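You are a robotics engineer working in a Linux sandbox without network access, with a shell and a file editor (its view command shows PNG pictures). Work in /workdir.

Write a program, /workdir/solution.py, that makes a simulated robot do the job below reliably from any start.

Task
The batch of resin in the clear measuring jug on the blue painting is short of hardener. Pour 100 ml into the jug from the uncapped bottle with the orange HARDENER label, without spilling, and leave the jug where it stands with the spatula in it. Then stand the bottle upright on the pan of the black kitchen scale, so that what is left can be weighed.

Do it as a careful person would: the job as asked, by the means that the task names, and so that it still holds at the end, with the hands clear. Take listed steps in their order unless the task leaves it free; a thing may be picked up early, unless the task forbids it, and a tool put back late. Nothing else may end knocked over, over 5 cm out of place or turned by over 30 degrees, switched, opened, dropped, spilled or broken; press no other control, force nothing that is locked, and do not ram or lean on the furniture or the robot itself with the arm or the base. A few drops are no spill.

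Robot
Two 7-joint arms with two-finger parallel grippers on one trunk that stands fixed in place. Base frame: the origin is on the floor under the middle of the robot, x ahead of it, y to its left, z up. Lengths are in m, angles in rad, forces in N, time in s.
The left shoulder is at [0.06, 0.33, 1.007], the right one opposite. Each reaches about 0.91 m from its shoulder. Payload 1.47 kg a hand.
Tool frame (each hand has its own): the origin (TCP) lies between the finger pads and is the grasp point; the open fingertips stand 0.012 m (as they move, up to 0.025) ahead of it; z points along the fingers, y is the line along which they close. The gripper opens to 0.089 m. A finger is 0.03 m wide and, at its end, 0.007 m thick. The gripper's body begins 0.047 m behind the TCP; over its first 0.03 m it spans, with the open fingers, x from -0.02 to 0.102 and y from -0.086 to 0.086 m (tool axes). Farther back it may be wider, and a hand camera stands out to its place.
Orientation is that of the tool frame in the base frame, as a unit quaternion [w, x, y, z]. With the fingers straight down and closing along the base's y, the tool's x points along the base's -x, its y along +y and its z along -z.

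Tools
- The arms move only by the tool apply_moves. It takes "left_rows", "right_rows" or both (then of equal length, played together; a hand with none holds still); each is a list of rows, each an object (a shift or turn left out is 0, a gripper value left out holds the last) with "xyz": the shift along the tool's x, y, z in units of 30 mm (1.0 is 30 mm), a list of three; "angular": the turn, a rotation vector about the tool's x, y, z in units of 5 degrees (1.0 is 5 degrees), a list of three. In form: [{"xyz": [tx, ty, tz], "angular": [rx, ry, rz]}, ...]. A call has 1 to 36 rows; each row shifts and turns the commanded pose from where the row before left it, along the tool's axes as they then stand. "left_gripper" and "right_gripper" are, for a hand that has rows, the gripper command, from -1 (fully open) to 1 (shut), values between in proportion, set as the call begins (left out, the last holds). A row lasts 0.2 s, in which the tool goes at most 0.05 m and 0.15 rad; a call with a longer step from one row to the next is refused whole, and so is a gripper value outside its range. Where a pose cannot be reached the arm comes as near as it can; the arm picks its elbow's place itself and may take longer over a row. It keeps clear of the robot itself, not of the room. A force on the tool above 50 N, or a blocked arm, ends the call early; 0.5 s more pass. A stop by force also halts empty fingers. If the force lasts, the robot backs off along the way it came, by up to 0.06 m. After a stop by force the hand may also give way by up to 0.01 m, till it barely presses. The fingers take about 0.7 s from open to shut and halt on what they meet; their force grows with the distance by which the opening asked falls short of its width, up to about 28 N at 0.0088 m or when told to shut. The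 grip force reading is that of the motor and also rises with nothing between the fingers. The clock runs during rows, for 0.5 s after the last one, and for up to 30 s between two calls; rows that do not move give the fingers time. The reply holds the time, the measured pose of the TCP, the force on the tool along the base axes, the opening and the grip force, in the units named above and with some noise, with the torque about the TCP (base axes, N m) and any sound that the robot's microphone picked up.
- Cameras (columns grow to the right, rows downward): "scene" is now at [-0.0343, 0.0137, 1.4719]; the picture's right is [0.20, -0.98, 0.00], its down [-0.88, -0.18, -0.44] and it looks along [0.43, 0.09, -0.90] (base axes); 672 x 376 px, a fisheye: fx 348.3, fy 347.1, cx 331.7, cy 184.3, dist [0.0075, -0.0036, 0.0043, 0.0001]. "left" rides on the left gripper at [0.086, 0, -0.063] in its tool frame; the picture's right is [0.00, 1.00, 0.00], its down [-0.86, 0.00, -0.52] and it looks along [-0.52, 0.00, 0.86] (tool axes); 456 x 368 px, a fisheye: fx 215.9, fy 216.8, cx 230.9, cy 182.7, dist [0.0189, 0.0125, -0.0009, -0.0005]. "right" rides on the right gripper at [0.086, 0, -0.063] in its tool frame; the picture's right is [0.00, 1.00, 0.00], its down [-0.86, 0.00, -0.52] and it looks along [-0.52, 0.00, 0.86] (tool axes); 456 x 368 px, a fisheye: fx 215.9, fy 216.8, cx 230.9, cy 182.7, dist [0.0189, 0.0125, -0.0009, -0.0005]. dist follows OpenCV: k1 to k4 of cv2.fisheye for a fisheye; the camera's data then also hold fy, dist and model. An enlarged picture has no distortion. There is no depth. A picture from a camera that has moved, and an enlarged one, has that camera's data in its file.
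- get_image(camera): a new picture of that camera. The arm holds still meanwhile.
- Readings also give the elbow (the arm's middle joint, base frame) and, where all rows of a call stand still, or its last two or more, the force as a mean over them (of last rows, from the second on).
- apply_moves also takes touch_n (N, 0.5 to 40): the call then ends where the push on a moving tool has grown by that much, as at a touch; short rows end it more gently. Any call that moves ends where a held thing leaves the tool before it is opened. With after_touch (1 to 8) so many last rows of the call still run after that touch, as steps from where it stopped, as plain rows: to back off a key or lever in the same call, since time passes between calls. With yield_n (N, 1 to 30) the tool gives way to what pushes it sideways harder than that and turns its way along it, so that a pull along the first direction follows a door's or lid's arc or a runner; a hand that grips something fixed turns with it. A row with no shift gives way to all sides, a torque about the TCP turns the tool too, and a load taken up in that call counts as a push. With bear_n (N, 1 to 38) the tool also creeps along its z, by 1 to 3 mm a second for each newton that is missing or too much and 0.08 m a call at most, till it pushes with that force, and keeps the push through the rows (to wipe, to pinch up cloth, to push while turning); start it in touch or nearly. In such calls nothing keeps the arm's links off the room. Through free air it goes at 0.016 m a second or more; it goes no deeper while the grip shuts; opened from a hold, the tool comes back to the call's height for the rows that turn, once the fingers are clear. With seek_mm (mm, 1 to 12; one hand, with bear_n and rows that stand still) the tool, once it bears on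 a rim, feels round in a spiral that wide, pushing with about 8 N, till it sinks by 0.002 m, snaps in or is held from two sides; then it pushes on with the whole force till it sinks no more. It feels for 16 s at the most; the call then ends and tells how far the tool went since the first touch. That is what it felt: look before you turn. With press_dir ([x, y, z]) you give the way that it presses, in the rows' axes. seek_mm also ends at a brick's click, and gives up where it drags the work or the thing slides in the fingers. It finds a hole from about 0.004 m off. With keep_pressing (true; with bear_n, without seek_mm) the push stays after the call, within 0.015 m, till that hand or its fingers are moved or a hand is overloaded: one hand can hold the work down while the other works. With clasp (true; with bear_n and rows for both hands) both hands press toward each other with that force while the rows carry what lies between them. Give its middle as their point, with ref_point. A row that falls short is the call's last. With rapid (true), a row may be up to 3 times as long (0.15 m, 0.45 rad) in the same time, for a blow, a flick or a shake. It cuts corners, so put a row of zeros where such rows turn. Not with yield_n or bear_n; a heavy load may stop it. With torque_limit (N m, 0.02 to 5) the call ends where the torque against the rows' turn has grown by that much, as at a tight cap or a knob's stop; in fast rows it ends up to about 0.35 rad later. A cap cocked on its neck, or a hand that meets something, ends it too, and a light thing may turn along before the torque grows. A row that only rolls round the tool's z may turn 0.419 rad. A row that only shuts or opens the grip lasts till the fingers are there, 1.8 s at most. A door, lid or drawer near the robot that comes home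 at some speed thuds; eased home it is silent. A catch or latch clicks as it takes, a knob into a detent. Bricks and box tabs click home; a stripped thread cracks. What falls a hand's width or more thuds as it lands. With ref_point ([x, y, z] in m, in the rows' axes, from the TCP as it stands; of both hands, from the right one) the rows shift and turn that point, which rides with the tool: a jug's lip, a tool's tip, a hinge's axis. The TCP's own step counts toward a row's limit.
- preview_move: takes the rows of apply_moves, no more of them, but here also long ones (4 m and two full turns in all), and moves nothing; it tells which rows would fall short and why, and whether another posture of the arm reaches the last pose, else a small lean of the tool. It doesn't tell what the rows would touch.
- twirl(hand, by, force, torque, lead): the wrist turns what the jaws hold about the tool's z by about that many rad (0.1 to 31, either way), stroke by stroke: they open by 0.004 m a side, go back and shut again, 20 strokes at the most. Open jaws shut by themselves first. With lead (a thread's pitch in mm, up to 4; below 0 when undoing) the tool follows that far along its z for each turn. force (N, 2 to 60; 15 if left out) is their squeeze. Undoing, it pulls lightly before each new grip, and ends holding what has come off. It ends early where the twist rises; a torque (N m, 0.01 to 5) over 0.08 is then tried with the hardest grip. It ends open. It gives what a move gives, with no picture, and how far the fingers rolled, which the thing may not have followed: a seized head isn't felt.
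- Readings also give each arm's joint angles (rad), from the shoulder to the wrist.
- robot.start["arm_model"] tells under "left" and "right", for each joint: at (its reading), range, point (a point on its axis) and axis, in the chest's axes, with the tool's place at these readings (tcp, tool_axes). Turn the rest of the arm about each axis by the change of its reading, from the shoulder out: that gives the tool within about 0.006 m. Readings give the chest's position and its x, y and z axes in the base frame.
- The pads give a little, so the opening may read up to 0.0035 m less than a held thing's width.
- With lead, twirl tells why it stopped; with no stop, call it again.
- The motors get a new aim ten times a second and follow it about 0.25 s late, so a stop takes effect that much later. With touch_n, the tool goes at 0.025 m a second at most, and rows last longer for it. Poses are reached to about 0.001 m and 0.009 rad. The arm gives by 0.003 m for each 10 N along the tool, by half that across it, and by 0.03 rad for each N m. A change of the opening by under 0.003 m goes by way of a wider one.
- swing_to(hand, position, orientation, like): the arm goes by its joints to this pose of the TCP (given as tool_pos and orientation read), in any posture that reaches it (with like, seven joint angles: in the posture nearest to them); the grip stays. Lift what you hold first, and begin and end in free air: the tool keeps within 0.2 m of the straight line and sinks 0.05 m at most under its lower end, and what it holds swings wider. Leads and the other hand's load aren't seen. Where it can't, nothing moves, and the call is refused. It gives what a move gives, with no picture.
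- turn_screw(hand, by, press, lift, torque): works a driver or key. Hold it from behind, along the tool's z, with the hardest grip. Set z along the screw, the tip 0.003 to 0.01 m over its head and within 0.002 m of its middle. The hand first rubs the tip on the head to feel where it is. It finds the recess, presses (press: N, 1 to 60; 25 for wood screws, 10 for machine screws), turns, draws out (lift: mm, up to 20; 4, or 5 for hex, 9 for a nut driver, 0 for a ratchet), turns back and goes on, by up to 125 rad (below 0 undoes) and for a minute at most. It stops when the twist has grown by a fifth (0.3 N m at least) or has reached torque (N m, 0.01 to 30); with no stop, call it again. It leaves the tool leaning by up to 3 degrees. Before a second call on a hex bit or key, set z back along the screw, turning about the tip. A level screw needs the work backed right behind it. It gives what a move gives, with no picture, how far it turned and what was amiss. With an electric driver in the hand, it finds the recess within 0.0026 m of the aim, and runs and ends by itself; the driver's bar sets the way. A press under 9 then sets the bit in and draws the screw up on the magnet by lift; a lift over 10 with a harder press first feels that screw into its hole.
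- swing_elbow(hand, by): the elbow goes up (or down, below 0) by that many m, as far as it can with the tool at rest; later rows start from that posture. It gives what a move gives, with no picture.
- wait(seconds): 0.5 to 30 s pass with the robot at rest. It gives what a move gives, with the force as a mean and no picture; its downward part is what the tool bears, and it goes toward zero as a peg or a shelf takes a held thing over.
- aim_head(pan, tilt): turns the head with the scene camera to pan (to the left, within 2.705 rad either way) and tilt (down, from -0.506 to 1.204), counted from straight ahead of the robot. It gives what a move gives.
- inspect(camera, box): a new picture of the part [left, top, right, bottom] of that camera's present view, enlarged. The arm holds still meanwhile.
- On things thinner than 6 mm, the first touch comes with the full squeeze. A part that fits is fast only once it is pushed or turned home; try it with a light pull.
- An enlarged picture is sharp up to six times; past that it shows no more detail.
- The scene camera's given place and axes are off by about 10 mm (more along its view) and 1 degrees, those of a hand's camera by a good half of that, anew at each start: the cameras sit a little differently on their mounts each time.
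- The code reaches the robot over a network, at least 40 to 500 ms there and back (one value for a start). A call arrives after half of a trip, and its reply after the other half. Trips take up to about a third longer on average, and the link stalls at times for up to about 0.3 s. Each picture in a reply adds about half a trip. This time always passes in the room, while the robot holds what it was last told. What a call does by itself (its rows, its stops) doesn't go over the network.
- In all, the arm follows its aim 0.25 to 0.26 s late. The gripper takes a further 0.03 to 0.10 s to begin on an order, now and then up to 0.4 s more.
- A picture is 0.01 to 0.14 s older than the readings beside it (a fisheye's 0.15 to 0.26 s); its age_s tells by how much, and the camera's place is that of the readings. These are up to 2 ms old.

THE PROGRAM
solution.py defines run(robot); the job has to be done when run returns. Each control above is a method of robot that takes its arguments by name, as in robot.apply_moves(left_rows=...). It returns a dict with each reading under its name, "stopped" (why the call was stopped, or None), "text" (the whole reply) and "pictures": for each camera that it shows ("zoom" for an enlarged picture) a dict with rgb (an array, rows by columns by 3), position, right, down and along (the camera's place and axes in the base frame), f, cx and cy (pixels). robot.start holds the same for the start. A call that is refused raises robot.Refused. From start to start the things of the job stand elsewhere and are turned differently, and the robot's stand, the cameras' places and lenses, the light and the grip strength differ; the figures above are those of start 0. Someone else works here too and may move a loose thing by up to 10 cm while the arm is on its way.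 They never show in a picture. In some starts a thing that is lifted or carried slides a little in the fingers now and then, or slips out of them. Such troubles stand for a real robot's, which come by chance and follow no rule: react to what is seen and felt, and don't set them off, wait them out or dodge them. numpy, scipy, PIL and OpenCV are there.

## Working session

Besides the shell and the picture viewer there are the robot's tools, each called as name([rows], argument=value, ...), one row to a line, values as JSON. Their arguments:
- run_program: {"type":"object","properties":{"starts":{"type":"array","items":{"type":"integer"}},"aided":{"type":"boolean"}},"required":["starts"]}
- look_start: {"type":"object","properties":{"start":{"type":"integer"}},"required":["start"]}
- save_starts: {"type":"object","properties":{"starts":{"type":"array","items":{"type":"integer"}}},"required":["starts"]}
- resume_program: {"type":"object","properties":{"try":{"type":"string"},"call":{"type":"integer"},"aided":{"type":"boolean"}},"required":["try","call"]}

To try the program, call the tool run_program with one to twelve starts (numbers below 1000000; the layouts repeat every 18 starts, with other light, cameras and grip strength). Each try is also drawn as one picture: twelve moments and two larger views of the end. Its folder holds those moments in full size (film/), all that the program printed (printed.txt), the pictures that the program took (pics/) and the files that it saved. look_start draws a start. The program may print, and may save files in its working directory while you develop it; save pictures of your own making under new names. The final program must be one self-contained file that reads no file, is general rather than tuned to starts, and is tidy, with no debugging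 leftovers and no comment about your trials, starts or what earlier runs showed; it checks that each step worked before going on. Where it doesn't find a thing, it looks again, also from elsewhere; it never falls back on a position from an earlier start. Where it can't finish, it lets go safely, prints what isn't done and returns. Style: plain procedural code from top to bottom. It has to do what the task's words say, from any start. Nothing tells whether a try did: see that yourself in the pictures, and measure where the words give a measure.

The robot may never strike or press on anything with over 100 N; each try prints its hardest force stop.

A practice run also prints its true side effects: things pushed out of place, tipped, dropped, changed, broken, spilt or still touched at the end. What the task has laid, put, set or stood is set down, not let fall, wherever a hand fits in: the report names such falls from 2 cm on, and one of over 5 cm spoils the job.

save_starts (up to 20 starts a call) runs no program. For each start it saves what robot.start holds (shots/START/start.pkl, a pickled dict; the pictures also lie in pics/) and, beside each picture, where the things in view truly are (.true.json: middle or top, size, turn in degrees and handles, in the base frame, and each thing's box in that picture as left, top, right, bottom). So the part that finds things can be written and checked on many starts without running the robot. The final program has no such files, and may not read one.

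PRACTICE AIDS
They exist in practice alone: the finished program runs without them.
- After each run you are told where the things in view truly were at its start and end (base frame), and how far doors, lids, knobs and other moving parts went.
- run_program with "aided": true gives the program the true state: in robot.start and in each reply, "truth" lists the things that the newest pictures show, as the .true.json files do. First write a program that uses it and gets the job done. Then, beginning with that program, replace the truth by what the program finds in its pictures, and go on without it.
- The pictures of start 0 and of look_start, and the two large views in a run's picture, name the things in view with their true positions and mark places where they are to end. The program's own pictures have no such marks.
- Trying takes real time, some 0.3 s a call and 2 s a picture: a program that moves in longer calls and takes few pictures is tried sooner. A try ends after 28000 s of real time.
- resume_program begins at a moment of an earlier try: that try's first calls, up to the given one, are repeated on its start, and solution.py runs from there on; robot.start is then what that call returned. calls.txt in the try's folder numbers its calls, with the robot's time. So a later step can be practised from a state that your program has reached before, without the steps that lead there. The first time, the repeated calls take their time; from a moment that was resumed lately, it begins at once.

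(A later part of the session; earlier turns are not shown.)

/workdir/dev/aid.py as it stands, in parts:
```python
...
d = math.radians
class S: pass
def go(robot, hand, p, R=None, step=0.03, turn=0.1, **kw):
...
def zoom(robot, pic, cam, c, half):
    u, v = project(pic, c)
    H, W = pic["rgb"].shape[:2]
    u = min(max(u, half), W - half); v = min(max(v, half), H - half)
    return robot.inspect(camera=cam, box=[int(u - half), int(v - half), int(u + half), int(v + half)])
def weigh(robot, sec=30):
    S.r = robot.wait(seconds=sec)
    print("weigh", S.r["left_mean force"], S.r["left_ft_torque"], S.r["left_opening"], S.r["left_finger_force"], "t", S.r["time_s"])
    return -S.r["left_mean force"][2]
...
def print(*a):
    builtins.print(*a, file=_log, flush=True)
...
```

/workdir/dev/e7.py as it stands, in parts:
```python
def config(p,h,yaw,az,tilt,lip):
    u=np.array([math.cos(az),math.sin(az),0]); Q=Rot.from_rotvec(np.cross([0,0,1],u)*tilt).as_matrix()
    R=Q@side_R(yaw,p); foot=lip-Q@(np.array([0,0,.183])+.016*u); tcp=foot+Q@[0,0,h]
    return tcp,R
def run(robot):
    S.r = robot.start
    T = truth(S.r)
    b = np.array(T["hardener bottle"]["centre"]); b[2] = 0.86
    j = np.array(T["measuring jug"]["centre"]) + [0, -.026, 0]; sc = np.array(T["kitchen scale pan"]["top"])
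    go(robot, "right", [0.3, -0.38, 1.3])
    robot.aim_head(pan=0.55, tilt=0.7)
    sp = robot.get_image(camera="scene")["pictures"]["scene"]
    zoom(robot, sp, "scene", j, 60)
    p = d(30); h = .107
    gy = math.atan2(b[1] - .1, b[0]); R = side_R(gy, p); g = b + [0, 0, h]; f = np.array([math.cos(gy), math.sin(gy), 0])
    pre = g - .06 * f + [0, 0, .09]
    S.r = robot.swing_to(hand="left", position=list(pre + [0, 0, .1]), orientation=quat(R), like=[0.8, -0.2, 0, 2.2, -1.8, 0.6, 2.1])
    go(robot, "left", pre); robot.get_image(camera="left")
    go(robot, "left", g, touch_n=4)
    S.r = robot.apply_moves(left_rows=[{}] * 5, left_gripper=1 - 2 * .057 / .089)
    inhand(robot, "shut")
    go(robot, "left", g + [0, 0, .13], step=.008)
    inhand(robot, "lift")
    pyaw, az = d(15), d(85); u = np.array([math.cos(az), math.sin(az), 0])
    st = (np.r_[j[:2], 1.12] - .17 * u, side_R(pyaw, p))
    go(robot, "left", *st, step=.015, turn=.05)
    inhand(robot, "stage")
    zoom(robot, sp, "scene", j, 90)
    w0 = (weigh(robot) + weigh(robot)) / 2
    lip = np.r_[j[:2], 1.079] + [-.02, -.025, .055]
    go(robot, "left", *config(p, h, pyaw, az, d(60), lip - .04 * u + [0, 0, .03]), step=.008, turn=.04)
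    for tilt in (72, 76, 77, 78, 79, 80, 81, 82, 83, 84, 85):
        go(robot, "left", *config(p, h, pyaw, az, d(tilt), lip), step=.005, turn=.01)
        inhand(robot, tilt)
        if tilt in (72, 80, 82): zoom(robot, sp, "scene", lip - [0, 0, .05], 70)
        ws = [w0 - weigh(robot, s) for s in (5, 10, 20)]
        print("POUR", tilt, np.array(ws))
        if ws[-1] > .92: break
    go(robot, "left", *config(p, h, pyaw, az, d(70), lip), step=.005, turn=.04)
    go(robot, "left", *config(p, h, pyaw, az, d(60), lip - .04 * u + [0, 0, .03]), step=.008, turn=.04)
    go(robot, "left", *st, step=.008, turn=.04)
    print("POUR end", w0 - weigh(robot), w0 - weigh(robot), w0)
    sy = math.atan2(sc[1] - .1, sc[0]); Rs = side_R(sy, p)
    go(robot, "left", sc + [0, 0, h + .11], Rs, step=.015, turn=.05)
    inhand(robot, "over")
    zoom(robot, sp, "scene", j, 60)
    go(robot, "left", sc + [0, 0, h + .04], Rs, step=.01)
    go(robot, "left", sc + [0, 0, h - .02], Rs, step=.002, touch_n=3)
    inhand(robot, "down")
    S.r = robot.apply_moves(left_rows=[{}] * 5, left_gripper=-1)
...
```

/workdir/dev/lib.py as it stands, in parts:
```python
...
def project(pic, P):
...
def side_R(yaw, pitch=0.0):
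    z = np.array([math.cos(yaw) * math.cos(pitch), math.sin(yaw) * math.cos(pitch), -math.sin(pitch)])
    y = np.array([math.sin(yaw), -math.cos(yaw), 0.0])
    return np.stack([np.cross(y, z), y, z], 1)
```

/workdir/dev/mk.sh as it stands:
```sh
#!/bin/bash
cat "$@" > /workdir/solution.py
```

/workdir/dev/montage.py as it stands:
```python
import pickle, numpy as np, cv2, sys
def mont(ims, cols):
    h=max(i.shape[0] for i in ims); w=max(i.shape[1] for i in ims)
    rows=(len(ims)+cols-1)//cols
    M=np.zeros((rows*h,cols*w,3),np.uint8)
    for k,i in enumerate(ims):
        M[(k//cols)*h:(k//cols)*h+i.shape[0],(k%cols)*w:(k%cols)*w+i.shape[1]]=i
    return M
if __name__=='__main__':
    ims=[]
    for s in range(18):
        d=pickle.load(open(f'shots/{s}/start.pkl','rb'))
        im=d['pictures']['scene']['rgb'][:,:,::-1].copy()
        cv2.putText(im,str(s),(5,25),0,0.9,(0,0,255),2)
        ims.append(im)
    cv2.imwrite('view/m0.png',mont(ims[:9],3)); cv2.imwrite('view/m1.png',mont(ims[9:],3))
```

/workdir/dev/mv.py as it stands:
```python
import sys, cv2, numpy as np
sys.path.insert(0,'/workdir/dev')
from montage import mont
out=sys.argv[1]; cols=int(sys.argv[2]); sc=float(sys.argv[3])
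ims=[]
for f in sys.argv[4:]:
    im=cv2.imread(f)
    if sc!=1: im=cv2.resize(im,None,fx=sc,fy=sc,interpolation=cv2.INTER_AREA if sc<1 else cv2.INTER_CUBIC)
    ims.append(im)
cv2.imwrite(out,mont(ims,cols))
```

View /workdir/view/a.png

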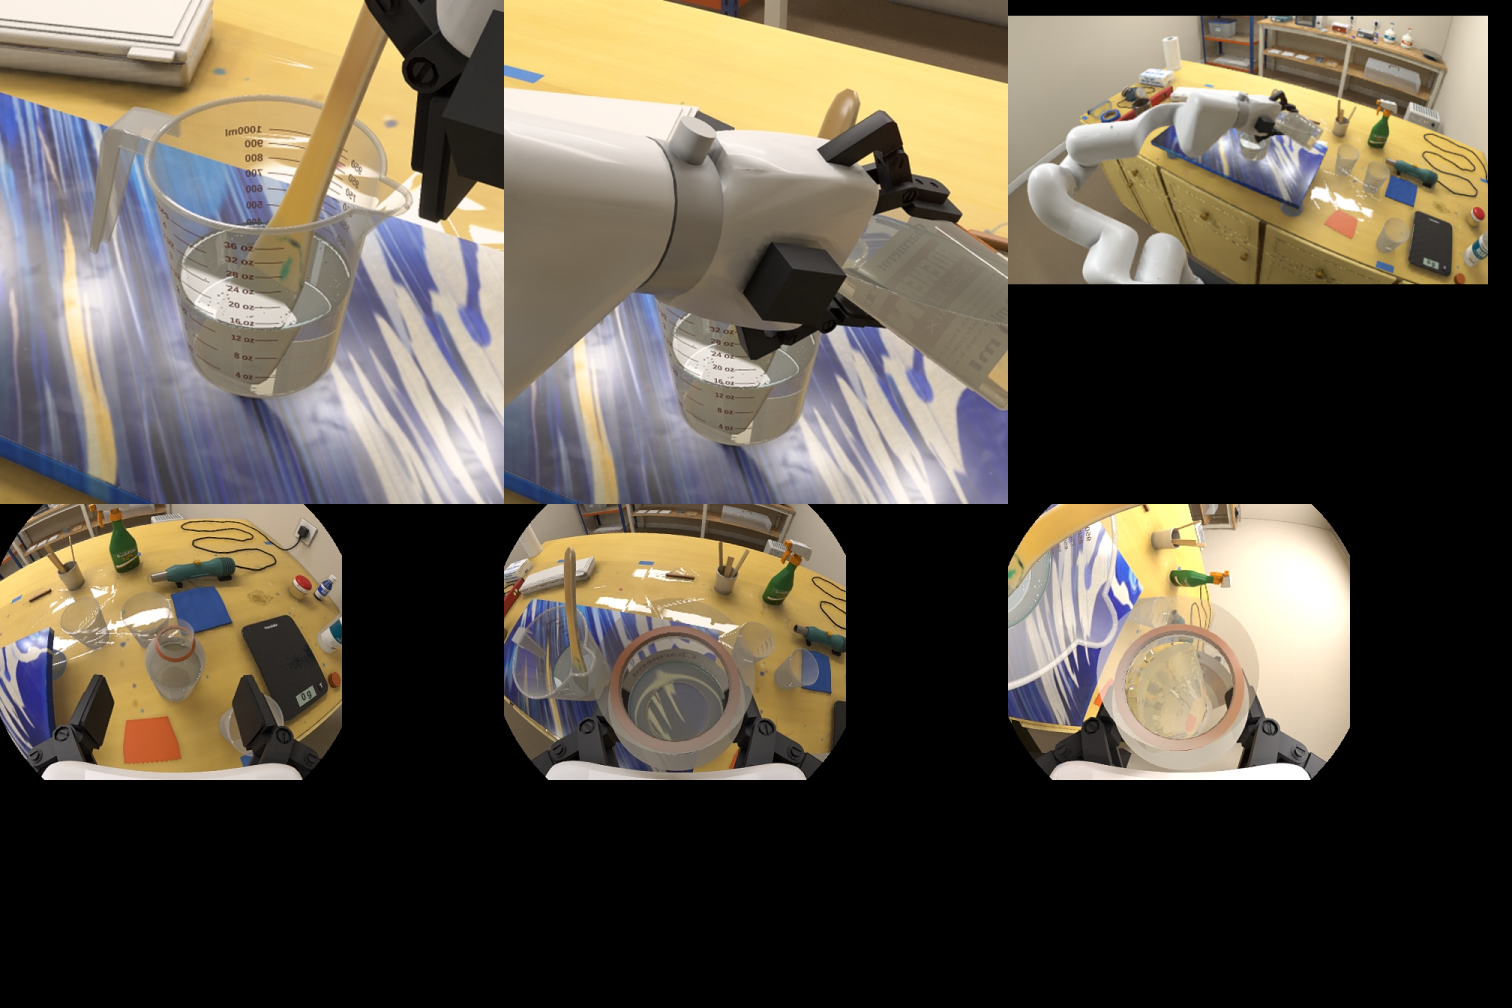

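```bash
cd /workdir; python3 - <<'E'
s=open('dev/aid.py').read()
s=s.replace('''    S.r = robot.wait(seconds=sec)
''','''    for _ in range(3):
        t0 = time.time()
        try:
            S.r = robot.wait(seconds=sec); break
        except robot.Refused as e:
            print("REFUSED", e, time.time() - t0)
''')
open('dev/aid.py','w').write(s)
E
dev/mk.sh dev/lib.py dev/aid.py dev/e7.py
```

```text
(no output)
```

run_program(starts=[5], aided=true)

```text
start 5: the program ran to its end; ended at 631 s after 93 calls; force stops 0; side effects: none; picture: runs/012_start5/film.png
truly, at the start (base frame, m): hardener bottle middle [0.56, -0.069, 0.951], turned 92.0 degrees; measuring jug middle [0.541, 0.391, 1.009], turned -90.0 degrees; kitchen scale pan top [0.538, -0.32, 0.878], turned -90.0 degrees; mixing cup middle [0.45, -0.15, 0.906], turned -90.0 degrees; stand cup middle [0.449, 0.177, 0.89], turned -70.0 degrees; silicone spatula middle [0.576, 0.362, 1.048], turned -106.0 degrees
truly, at the end (base frame, m): hardener bottle middle [0.54, -0.321, 0.969], turned 70.0 degrees; measuring jug middle [0.541, 0.391, 1.009], turned -90.0 degrees; kitchen scale pan top [0.538, -0.32, 0.878], turned -90.0 degrees; mixing cup middle [0.45, -0.15, 0.906], turned -90.0 degrees; kitchen scale tare button middle [0.434, -0.375, 0.879], slid to -0.0 (shut 0.0, open 0.002); kitchen scale middle [0.52, -0.32, 0.869], turned -90.0 degrees; lid middle [0.52, -0.5, 1.038], turned -115.0 degrees; notched spreader middle [0.471, 0.004, 0.861], turned -98.0 degrees; lid middle [0.42, -0.45, 0.868], turned -90.0 degrees; resin bottle middle [0.52, -0.5, 0.951], turned -115.0 degrees; mixing cup middle [0.67, -0.05, 0.906], turned -90.0 degrees; microfibre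 cloth middle [0.714, -0.178, 0.863], its own corners [[0.653, -0.113, 0.863], [0.651, -0.233, 0.866], [0.771, -0.242, 0.863], [0.773, -0.121, 0.863]], 100% lying open
truly, parts that move: kitchen scale tare button slides from 0 (shut) to 2 (open) mm: -0 at the start, -0 to -0 on the way, -0 at the end; fourth drawer slides from 0 (shut) to 360 (open) mm: 0 at the start, 0 to 0 on the way, 0 at the end; alcohol spray bottle trigger turns from 0 (shut) to 20 (open) degrees: -0 at the start, -0 to -0 on the way, -0 at the end; heat gun switch slides from 0 (shut) to 12 (open) mm: 0 at the start, 0 to 0 on the way, 0 at the end; dial turns from 0 (shut) to 355 (open) degrees: 0 at the start, 0 to 0 on the way, 0 at the end; fifth drawer slides from 0 (shut) to 360 (open) mm: 0 at the start, 0 to 0 on the way, 0 at the end
```

```bash
cd /workdir; R=$(ls -d runs/* | tail -1); grep -v weigh $R/log.txt | sed -E 's/go left \[[^]]*\] err \[[^]]*\] \[[^]]*\]/go/' | cut -c1-170; ls $R/pics | grep png | tr '\n' ' '
```

```text
go right [ 0.3  -0.38  1.3 ] err [ 0.0008  0.0001 -0.0008] [0.002 0.    0.002] [0.827, -0.559, -0.464, 1.412, -0.298, 2.218, -2.901] t 2.5
go [1.105, -0.073, -0.337, 2.185, -1.525, 0.422, 1.747] t 11.4
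go [1.094, 0.262, -0.433, 1.998, -1.857, 0.283, 2.157] t 16.9
HAND shut ([0.1, 0.3, -16.2], 0.86, 0, 92.0) 0.068 27.8 [0.7, 1.0, -0.3] 19.0 [] None
go [1.07, 0.061, -0.382, 1.976, -1.272, 0.344, 1.477] t 23.6
HAND lift ([0.6, -0.3, -16.3], 0.988, 0, 92.0) 0.068 27.8 [0.0, -0.8, -3.9] 23.6 [] None
go [0.972, -0.503, -0.401, 2.386, -1.363, 0.867, 1.59] t 28.4
HAND stage ([0.7, -0.9, -16.0], 1.011, 0, 124.0) 0.068 28.1 [0.6, 0.0, -3.6] 28.4 [] None
go [1.031, -0.873, -0.801, 2.534, -1.066, 0.347, 1.766] t 96.8
go [1.058, -0.998, -0.995, 2.587, -1.04, 0.237, 1.71] t 102.0
HAND 72 ([-1.0, -15.3, -5.4], 1.046, 72, 154.0) 0.068 28.5 [-0.4, 0.3, -3.5] 102.0 [] None
POUR 72 [-0.045  0.005  0.035]
go [1.08, -1.028, -1.018, 2.587, -1.012, 0.22, 1.707] t 142.3
HAND 76 ([-1.1, -16.4, -3.6], 1.057, 76, 158.0) 0.068 27.2 [0.2, -0.2, -3.6] 142.3 [] None
POUR 76 [-0.055 -0.015 -0.025]
go [1.08, -1.03, -1.019, 2.585, -1.002, 0.218, 1.716] t 181.5
HAND 77 ([-1.2, -16.0, -3.5], 1.061, 77, 160.0) 0.068 27.8 [-0.4, 0.2, -3.8] 181.5 [] None
POUR 77 [-0.255 -0.025 -0.025]
go [1.075, -1.021, -1.023, 2.59, -1.004, 0.187, 1.735] t 220.7
HAND 78 ([-0.6, -16.3, -3.5], 1.065, 79, 161.0) 0.068 28.0 [0.2, 0.3, -4.0] 220.7 [] None
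POUR 78 [-0.105 -0.015 -0.015]
go [1.087, -1.044, -1.03, 2.587, -0.99, 0.204, 1.719] t 259.6
HAND 79 ([-1.2, -16.1, -3.7], 1.067, 79, 162.0) 0.068 27.7 [0.6, -0.1, -3.7] 259.6 [] None
POUR 79 [-0.015 -0.105 -0.025]
go [1.091, -1.045, -1.031, 2.587, -0.983, 0.201, 1.723] t 298.4
HAND 80 ([-1.2, -16.5, -3.2], 1.069, 80, 163.0) 0.068 28.2 [0.0, -0.7, -3.7] 298.4 [] None
POUR 80 [-0.015 -0.055 -0.025]
go [1.094, -1.04, -1.038, 2.588, -0.983, 0.18, 1.731] t 338.0
HAND 81 ([-1.3, -16.4, -2.3], 1.072, 81, 164.0) 0.068 28.4 [-0.4, 0.6, -4.2] 338.0 [] None
POUR 81 [ 0.035 -0.065 -0.015]
go [1.096, -1.063, -1.045, 2.59, -1.011, 0.183, 1.766] t 377.1
HAND 82 ([-1.6, -15.9, -1.6], 1.077, 82, 166.0) 0.068 27.9 [0.7, -0.5, -3.5] 377.1 [] None
POUR 82 [0.075 0.075 0.105]
go [1.114, -1.08, -1.056, 2.585, -0.998, 0.194, 1.751] t 416.6
HAND 83 ([-1.8, -16.3, -2.1], 1.079, 83, 166.0) 0.068 27.5 [-0.2, -0.1, -3.6] 416.6 [] None
POUR 83 [0.025 0.075 0.025]
go [1.103, -1.07, -1.052, 2.59, -0.998, 0.173, 1.768] t 455.6
HAND 84 ([-1.0, -16.2, -1.8], 1.082, 84, 168.0) 0.068 28.3 [0.1, -0.2, -3.3] 455.6 [] None
POUR 84 [0.065 0.145 0.085]
go [1.117, -1.087, -1.059, 2.585, -0.983, 0.182, 1.761] t 494.7
HAND 85 ([-1.2, -16.8, -1.2], 1.086, 85, 169.0) 0.068 27.9 [0.7, 0.4, -2.6] 494.7 [] None
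POUR 85 [0.125 0.055 0.095]
go [1.058, -0.993, -0.991, 2.585, -1.047, 0.248, 1.693] t 534.6
go [1.04, -0.88, -0.812, 2.536, -1.07, 0.346, 1.761] t 536.6
go [0.951, -0.503, -0.387, 2.391, -1.367, 0.862, 1.588] t 542.8
POUR end 0.13500000000000023 0.08500000000000041 3.6550000000000002
go [0.993, 0.628, -0.073, 1.265, -0.777, 0.309, 0.932] t 612.2
HAND over ([0.0, -1.2, -17.2], 0.986, 0, 71.0) 0.068 28.6 [-0.7, -0.7, -3.2] 612.2 [] None
go [1.068, 0.695, -0.211, 1.333, -0.887, 0.18, 1.121] t 615.5
STOP stopped in row 23 (left hand): the force on the tool changed by as much as was asked; the commanded pose now lies on the row's line, as far along as the tool got
go [1.119, 0.757, -0.314, 1.347, -0.948, 0.096, 1.241] t 621.0
HAND down ([0.2, 0.0, -16.0], 0.878, 0, 70.0) 0.068 27.9 [-0.2, -0.7, -2.4] 621.0 [] stopped in row 23 (left hand): the force on the tool changed by as much as was asked;
go [1.246, 0.435, -0.377, 1.651, -1.038, 0.14, 1.288] t 626.1
go [1.393, -0.052, -0.335, 2.014, -1.152, 0.375, 1.312] t 628.5
000_left.png 000_right.png 000_scene.png 003_scene.png 004_zoom.png 008_left.png 012_left.png 015_left.png 017_left.png 019_zoom.png 028_left.png 029_zoom.png 037_left.png 045_left.png 052_left.png 059_left.png 066_left.png 067_zoom.png 074_left.png 081_left.png 082_zoom.png 088_left.png 094_left.png 100_left.png 113_left.png 114_zoom.png 117_left.png 122_scene.png 123_zoom.png 
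```

```bash
cd /workdir; R=$(ls -d runs/* | tail -1); python3 dev/mv.py view/a.png 3 0.9 $R/pics/067_zoom.png $R/pics/082_zoom.png $R/pics/123_zoom.png $R/pics/066_left.png $R/pics/081_left.png $R/pics/100_left.png; ls -l --time-style=full-iso $R/pics/*.png | awk '{print $7,$9}' | sed 's/\..* .*\// /' | tr '\n' ';'
```

```text
00:00:00 000_left.png;00:00:00 000_right.png;00:00:00 000_scene.png;00:00:00 003_scene.png;00:00:00 004_zoom.png;00:00:00 008_left.png;00:00:00 012_left.png;00:00:00 015_left.png;00:00:00 017_left.png;00:00:00 019_zoom.png;00:00:00 028_left.png;00:00:00 029_zoom.png;00:00:00 037_left.png;00:00:00 045_left.png;00:00:00 052_left.png;00:00:00 059_left.png;00:00:00 066_left.png;00:00:00 067_zoom.png;00:00:00 074_left.png;00:00:00 081_left.png;00:00:00 082_zoom.png;00:00:00 088_left.png;00:00:00 094_left.png;00:00:00 100_left.png;00:00:00 113_left.png;00:00:00 114_zoom.png;00:00:00 117_left.png;00:00:00 122_scene.png;00:00:00 123_zoom.png;
```

View /workdir/view/a.png

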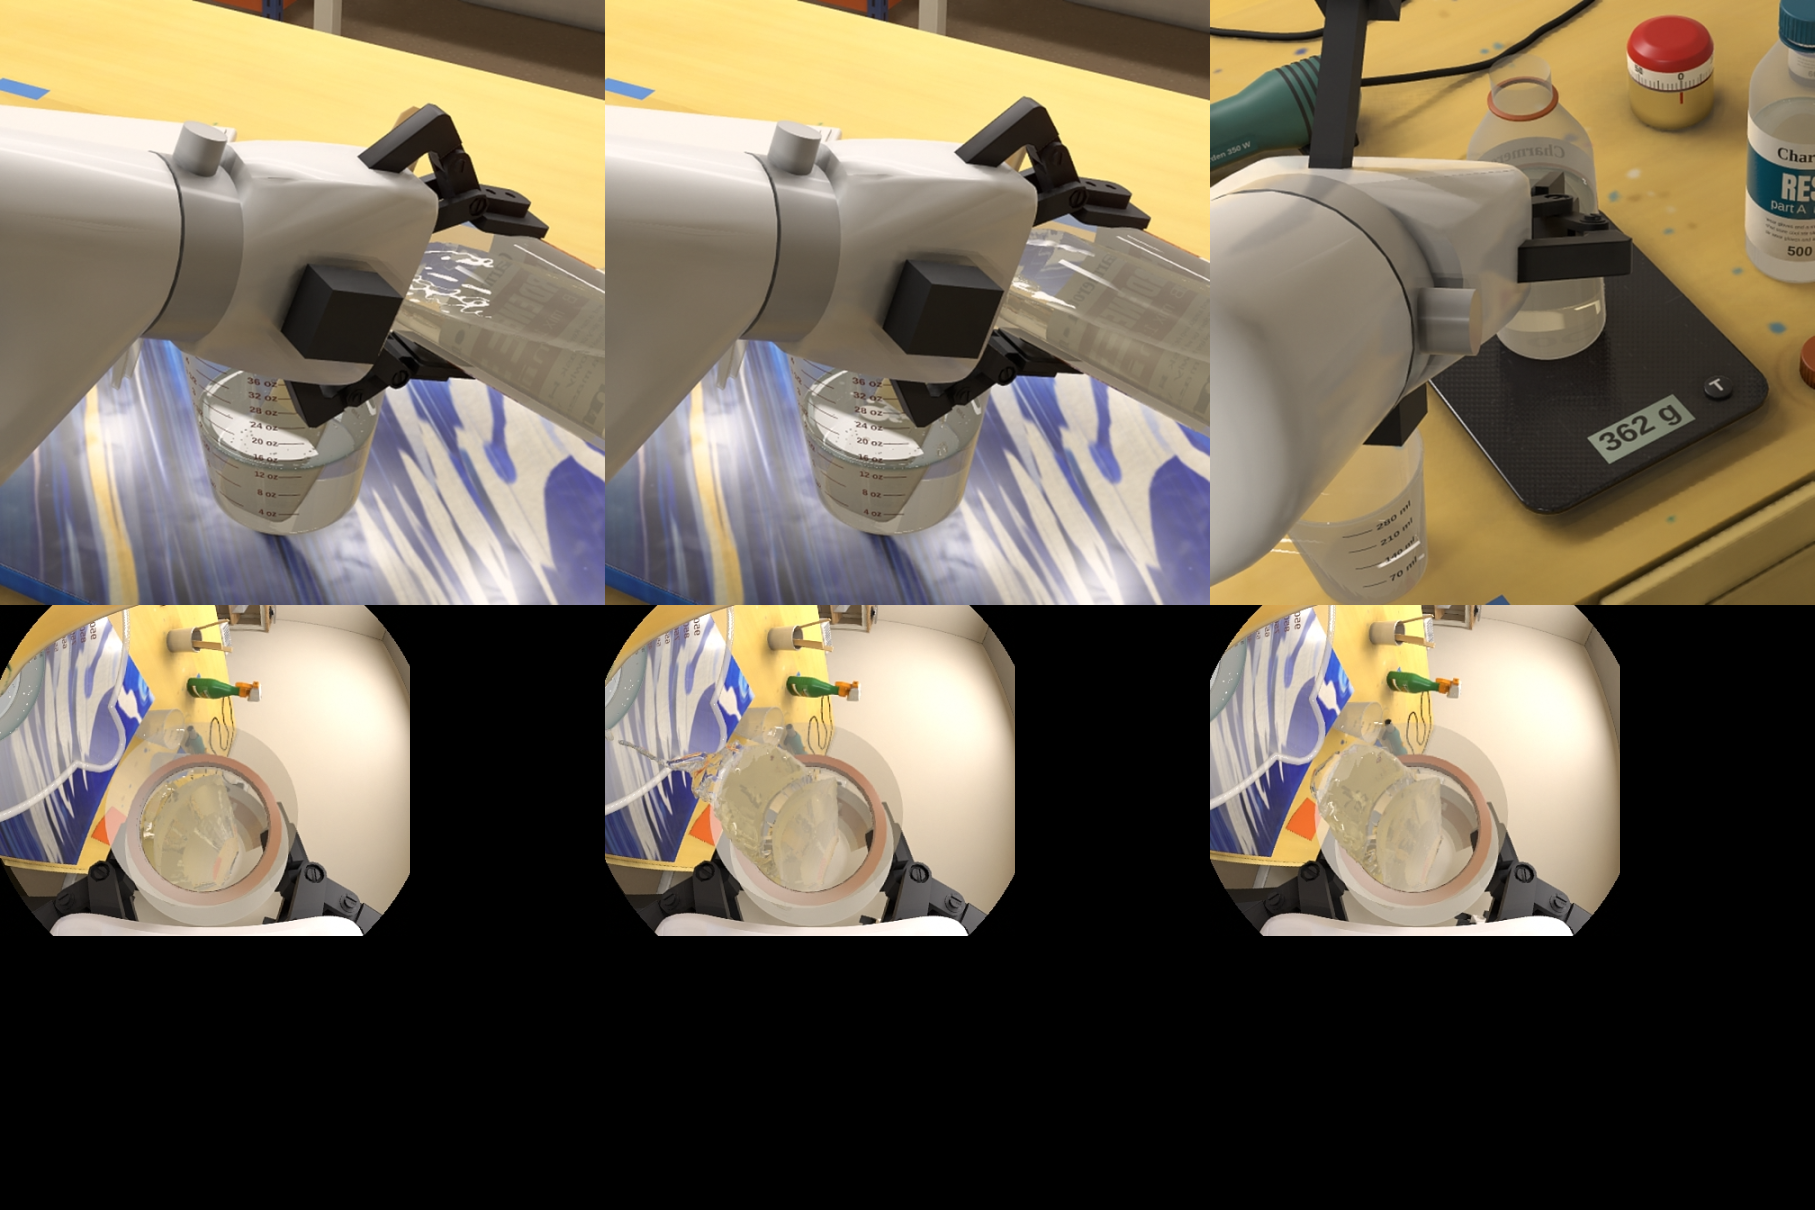

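```bash
cd /workdir; R=$(ls -d runs/* | tail -1); sed -n 15,24p $R/calls.txt; python3 - <<'E'
s=open('dev/e7.py').read()
head=s[:s.index('def run')]
tail=s[s.index('    go(robot, "left", *config(p, h, pyaw, az, d(70), lip)'):]
mid='''def run(robot):
    S.r = robot.start
    j = np.array([0.541, 0.365, 1.009]); sc = np.array([0.538, -0.32, 0.878])
    p = d(30); h = .107
    pyaw, az = d(15), d(85); u = np.array([math.cos(az), math.sin(az), 0])
    st = (np.r_[j[:2], 1.12] - .17 * u, side_R(pyaw, p))
    lip = np.r_[j[:2], 1.079] + [-.02, -.025, .055]
    w0 = 3.66
    sp = robot.get_image(camera="scene")["pictures"]["scene"]
    uu, vv = project(sp, [j[0] - .03, j[1] - .02, 0.995])
    def level():
        robot.inspect(camera="scene", box=[int(uu - 56), int(vv - 32), int(uu + 56), int(vv + 32)])
    level()
    for tilt in (80, 82, 84, 86, 88, 90, 92, 94, 96):
        t0 = time.time()
        go(robot, "left", *config(p, h, pyaw, az, d(tilt), lip), step=.005, turn=.01)
        robot.get_image(camera="left")
        ws = [w0 - weigh(robot, s) for s in (2, 2, 2)]
        level()
        print("POUR", tilt, np.array(ws), "real", time.time() - t0)
        if np.mean(ws) > .9: break
'''
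tail=tail.replace('''    print("POUR end"''','''    level(); t0 = time.time()
    print("POUR end"''').replace('w0 - weigh(robot), w0)','w0 - weigh(robot), w0, time.time() - t0)').replace('zoom(robot, sp, "scene", j, 60)','level()')
open('dev/e8.py','w').write(head+mid+tail)
E
dev/mk.sh dev/lib.py dev/aid.py dev/e8.py
```

```text
15 29.0 s inspect
16 59.9 s wait
17 90.7 s wait
18 96.8 s apply_moves
19 102.0 s apply_moves
20 102.3 s get_image
21 102.7 s inspect
22 108.6 s wait
23 119.4 s wait
24 140.2 s wait
```

```bash
cd /workdir && ls && ls runs && cat dev/lib.py dev/aid.py dev/e8.py
```

```text
dev
pics
runs
shots
solution.py
start0
view
002_start4
003_start0
004_start0
004_start1
004_start18
004_start2
005_start1
005_start19
005_start2
005_start5
006_start7
007_start5
008_start10
009_start10
010_start2
011_start5
012_start5
import math, time, pickle
import numpy as np
import cv2
from scipy.spatial.transform import Rotation as Rot

def unit(v):
    v = np.asarray(v, float)
    return v / np.linalg.norm(v)

def pose_of(reply, hand):
    w, x, y, z = reply[hand + "_orientation"]
    return np.array(reply[hand + "_tool_pos"], float), Rot.from_quat([x, y, z, w]).as_matrix()

def quat(R):
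    x, y, z, w = Rot.from_matrix(R).as_quat()
    return [float(w), float(x), float(y), float(z)]

def project(pic, P):
    P = np.asarray(P, float) - pic["position"]
    x, y, z = P @ pic["right"], P @ pic["down"], P @ pic["along"]
    fy = pic.get("fy", pic["f"])
    if pic.get("model") == "fisheye":
        r = np.hypot(x, y) + 1e-12
        t = np.arctan2(r, z)
        k = pic["dist"]
        s = t * (1 + k[0] * t**2 + k[1] * t**4 + k[2] * t**6 + k[3] * t**8) / r
    else:
        s = 1 / z
    return np.stack([pic["cx"] + pic["f"] * x * s, pic["cy"] + fy * y * s], -1)

def rows_to(p0, R0, p1, R1, step=0.03, turn=0.1, n=None):
    rv = Rot.from_matrix(R0.T @ R1).as_rotvec()
    if n is None:
        n = max(1, int(math.ceil(max(np.linalg.norm(p1 - p0) / step, np.linalg.norm(rv) / turn))))
    rows = []
    for i in range(n):
        R = R0 @ Rot.from_rotvec(rv * i / n).as_matrix()
        rows.append({"xyz": [float(v) for v in R.T @ (p1 - p0) / n / 0.03], "angular": [float(v) for v in np.degrees(rv / n) / 5]})
    return rows

def side_R(yaw, pitch=0.0):
    z = np.array([math.cos(yaw) * math.cos(pitch), math.sin(yaw) * math.cos(pitch), -math.sin(pitch)])
    y = np.array([math.sin(yaw), -math.cos(yaw), 0.0])
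    return np.stack([np.cross(y, z), y, z], 1)
np.set_printoptions(precision=4, suppress=True, linewidth=200)
d = math.radians
class S: pass
def go(robot, hand, p, R=None, step=0.03, turn=0.1, **kw):
    p0, R0 = pose_of(S.r, hand)
    R = R0 if R is None else R
    rows = rows_to(p0, R0, np.asarray(p, float), R, step, turn)
    for i in range(0, len(rows), 36):
        S.r = robot.apply_moves(**{hand + "_rows": rows[i:i + 36]}, **kw)
        if S.r["stopped"]: print("STOP", S.r["stopped"]); break
    p1, R1 = pose_of(S.r, hand)
    print("go", hand, np.asarray(p), "err", p1 - p, Rot.from_matrix(R1 @ R.T).as_rotvec(), S.r[hand + "_joint angles"], "t", S.r["time_s"])
def truth(r):
    return {t["name"]: t for t in r["truth"]}
def zoom(robot, pic, cam, c, half):
    u, v = project(pic, c)
    H, W = pic["rgb"].shape[:2]
    u = min(max(u, half), W - half); v = min(max(v, half), H - half)
    return robot.inspect(camera=cam, box=[int(u - half), int(v - half), int(u + half), int(v + half)])
def weigh(robot, sec=30):
    for _ in range(3):
        t0 = time.time()
        try:
            S.r = robot.wait(seconds=sec); break
        except robot.Refused as e:
            print("REFUSED", e, time.time() - t0)
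    print("weigh", S.r["left_mean force"], S.r["left_ft_torque"], S.r["left_opening"], S.r["left_finger_force"], "t", S.r["time_s"])
    return -S.r["left_mean force"][2]
import builtins
_log = open("log.txt", "a")
def print(*a):
    builtins.print(*a, file=_log, flush=True)
def inhand(robot, tag):
    r = robot.get_image(camera="left")
    t = truth(r).get("hardener bottle")
    p, R = pose_of(S.r, "left")
    print("HAND", tag, None if t is None else (np.round((np.array(t["centre"]) - p) * 1000, 1).tolist(), t["foot_top_z"][0], t["tilt"], t["yaw"]), S.r["left_opening"], S.r["left_finger_force"], S.r["left_ft_force"], S.r["time_s"], [l for l in S.r["text"].split("\n") if "sound" in l or "hear" in l], S.r["stopped"])
def config(p,h,yaw,az,tilt,lip):
    u=np.array([math.cos(az),math.sin(az),0]); Q=Rot.from_rotvec(np.cross([0,0,1],u)*tilt).as_matrix()
    R=Q@side_R(yaw,p); foot=lip-Q@(np.array([0,0,.183])+.016*u); tcp=foot+Q@[0,0,h]
    return tcp,R
def run(robot):
    S.r = robot.start
    j = np.array([0.541, 0.365, 1.009]); sc = np.array([0.538, -0.32, 0.878])
    p = d(30); h = .107
    pyaw, az = d(15), d(85); u = np.array([math.cos(az), math.sin(az), 0])
    st = (np.r_[j[:2], 1.12] - .17 * u, side_R(pyaw, p))
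    lip = np.r_[j[:2], 1.079] + [-.02, -.025, .055]
    w0 = 3.66
    sp = robot.get_image(camera="scene")["pictures"]["scene"]
    uu, vv = project(sp, [j[0] - .03, j[1] - .02, 0.995])
    def level():
        robot.inspect(camera="scene", box=[int(uu - 56), int(vv - 32), int(uu + 56), int(vv + 32)])
    level()
    for tilt in (80, 82, 84, 86, 88, 90, 92, 94, 96):
        t0 = time.time()
        go(robot, "left", *config(p, h, pyaw, az, d(tilt), lip), step=.005, turn=.01)
        robot.get_image(camera="left")
        ws = [w0 - weigh(robot, s) for s in (2, 2, 2)]
        level()
        print("POUR", tilt, np.array(ws), "real", time.time() - t0)
        if np.mean(ws) > .9: break
    go(robot, "left", *config(p, h, pyaw, az, d(70), lip), step=.005, turn=.04)
    go(robot, "left", *config(p, h, pyaw, az, d(60), lip - .04 * u + [0, 0, .03]), step=.008, turn=.04)
    go(robot, "left", *st, step=.008, turn=.04)
    level(); t0 = time.time()
    print("POUR end", w0 - weigh(robot), w0 - weigh(robot), w0, time.time() - t0)
    sy = math.atan2(sc[1] - .1, sc[0]); Rs = side_R(sy, p)
    go(robot, "left", sc + [0, 0, h + .11], Rs, step=.015, turn=.05)
    inhand(robot, "over")
    level()
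    go(robot, "left", sc + [0, 0, h + .04], Rs, step=.01)
    go(robot, "left", sc + [0, 0, h - .02], Rs, step=.002, touch_n=3)
    inhand(robot, "down")
    S.r = robot.apply_moves(left_rows=[{}] * 5, left_gripper=-1)
    q = pose_of(S.r, "left")[0]; f = np.array([math.cos(sy), math.sin(sy), 0])
    go(robot, "left", q - .07 * f + [0, 0, .07], step=.01)
    go(robot, "left", q - .2 * f + [0, 0, .15], step=.02)
    robot.aim_head(pan=-0.6, tilt=0.9)
    sp = robot.get_image(camera="scene")["pictures"]["scene"]
    zoom(robot, sp, "scene", sc, 70)
```

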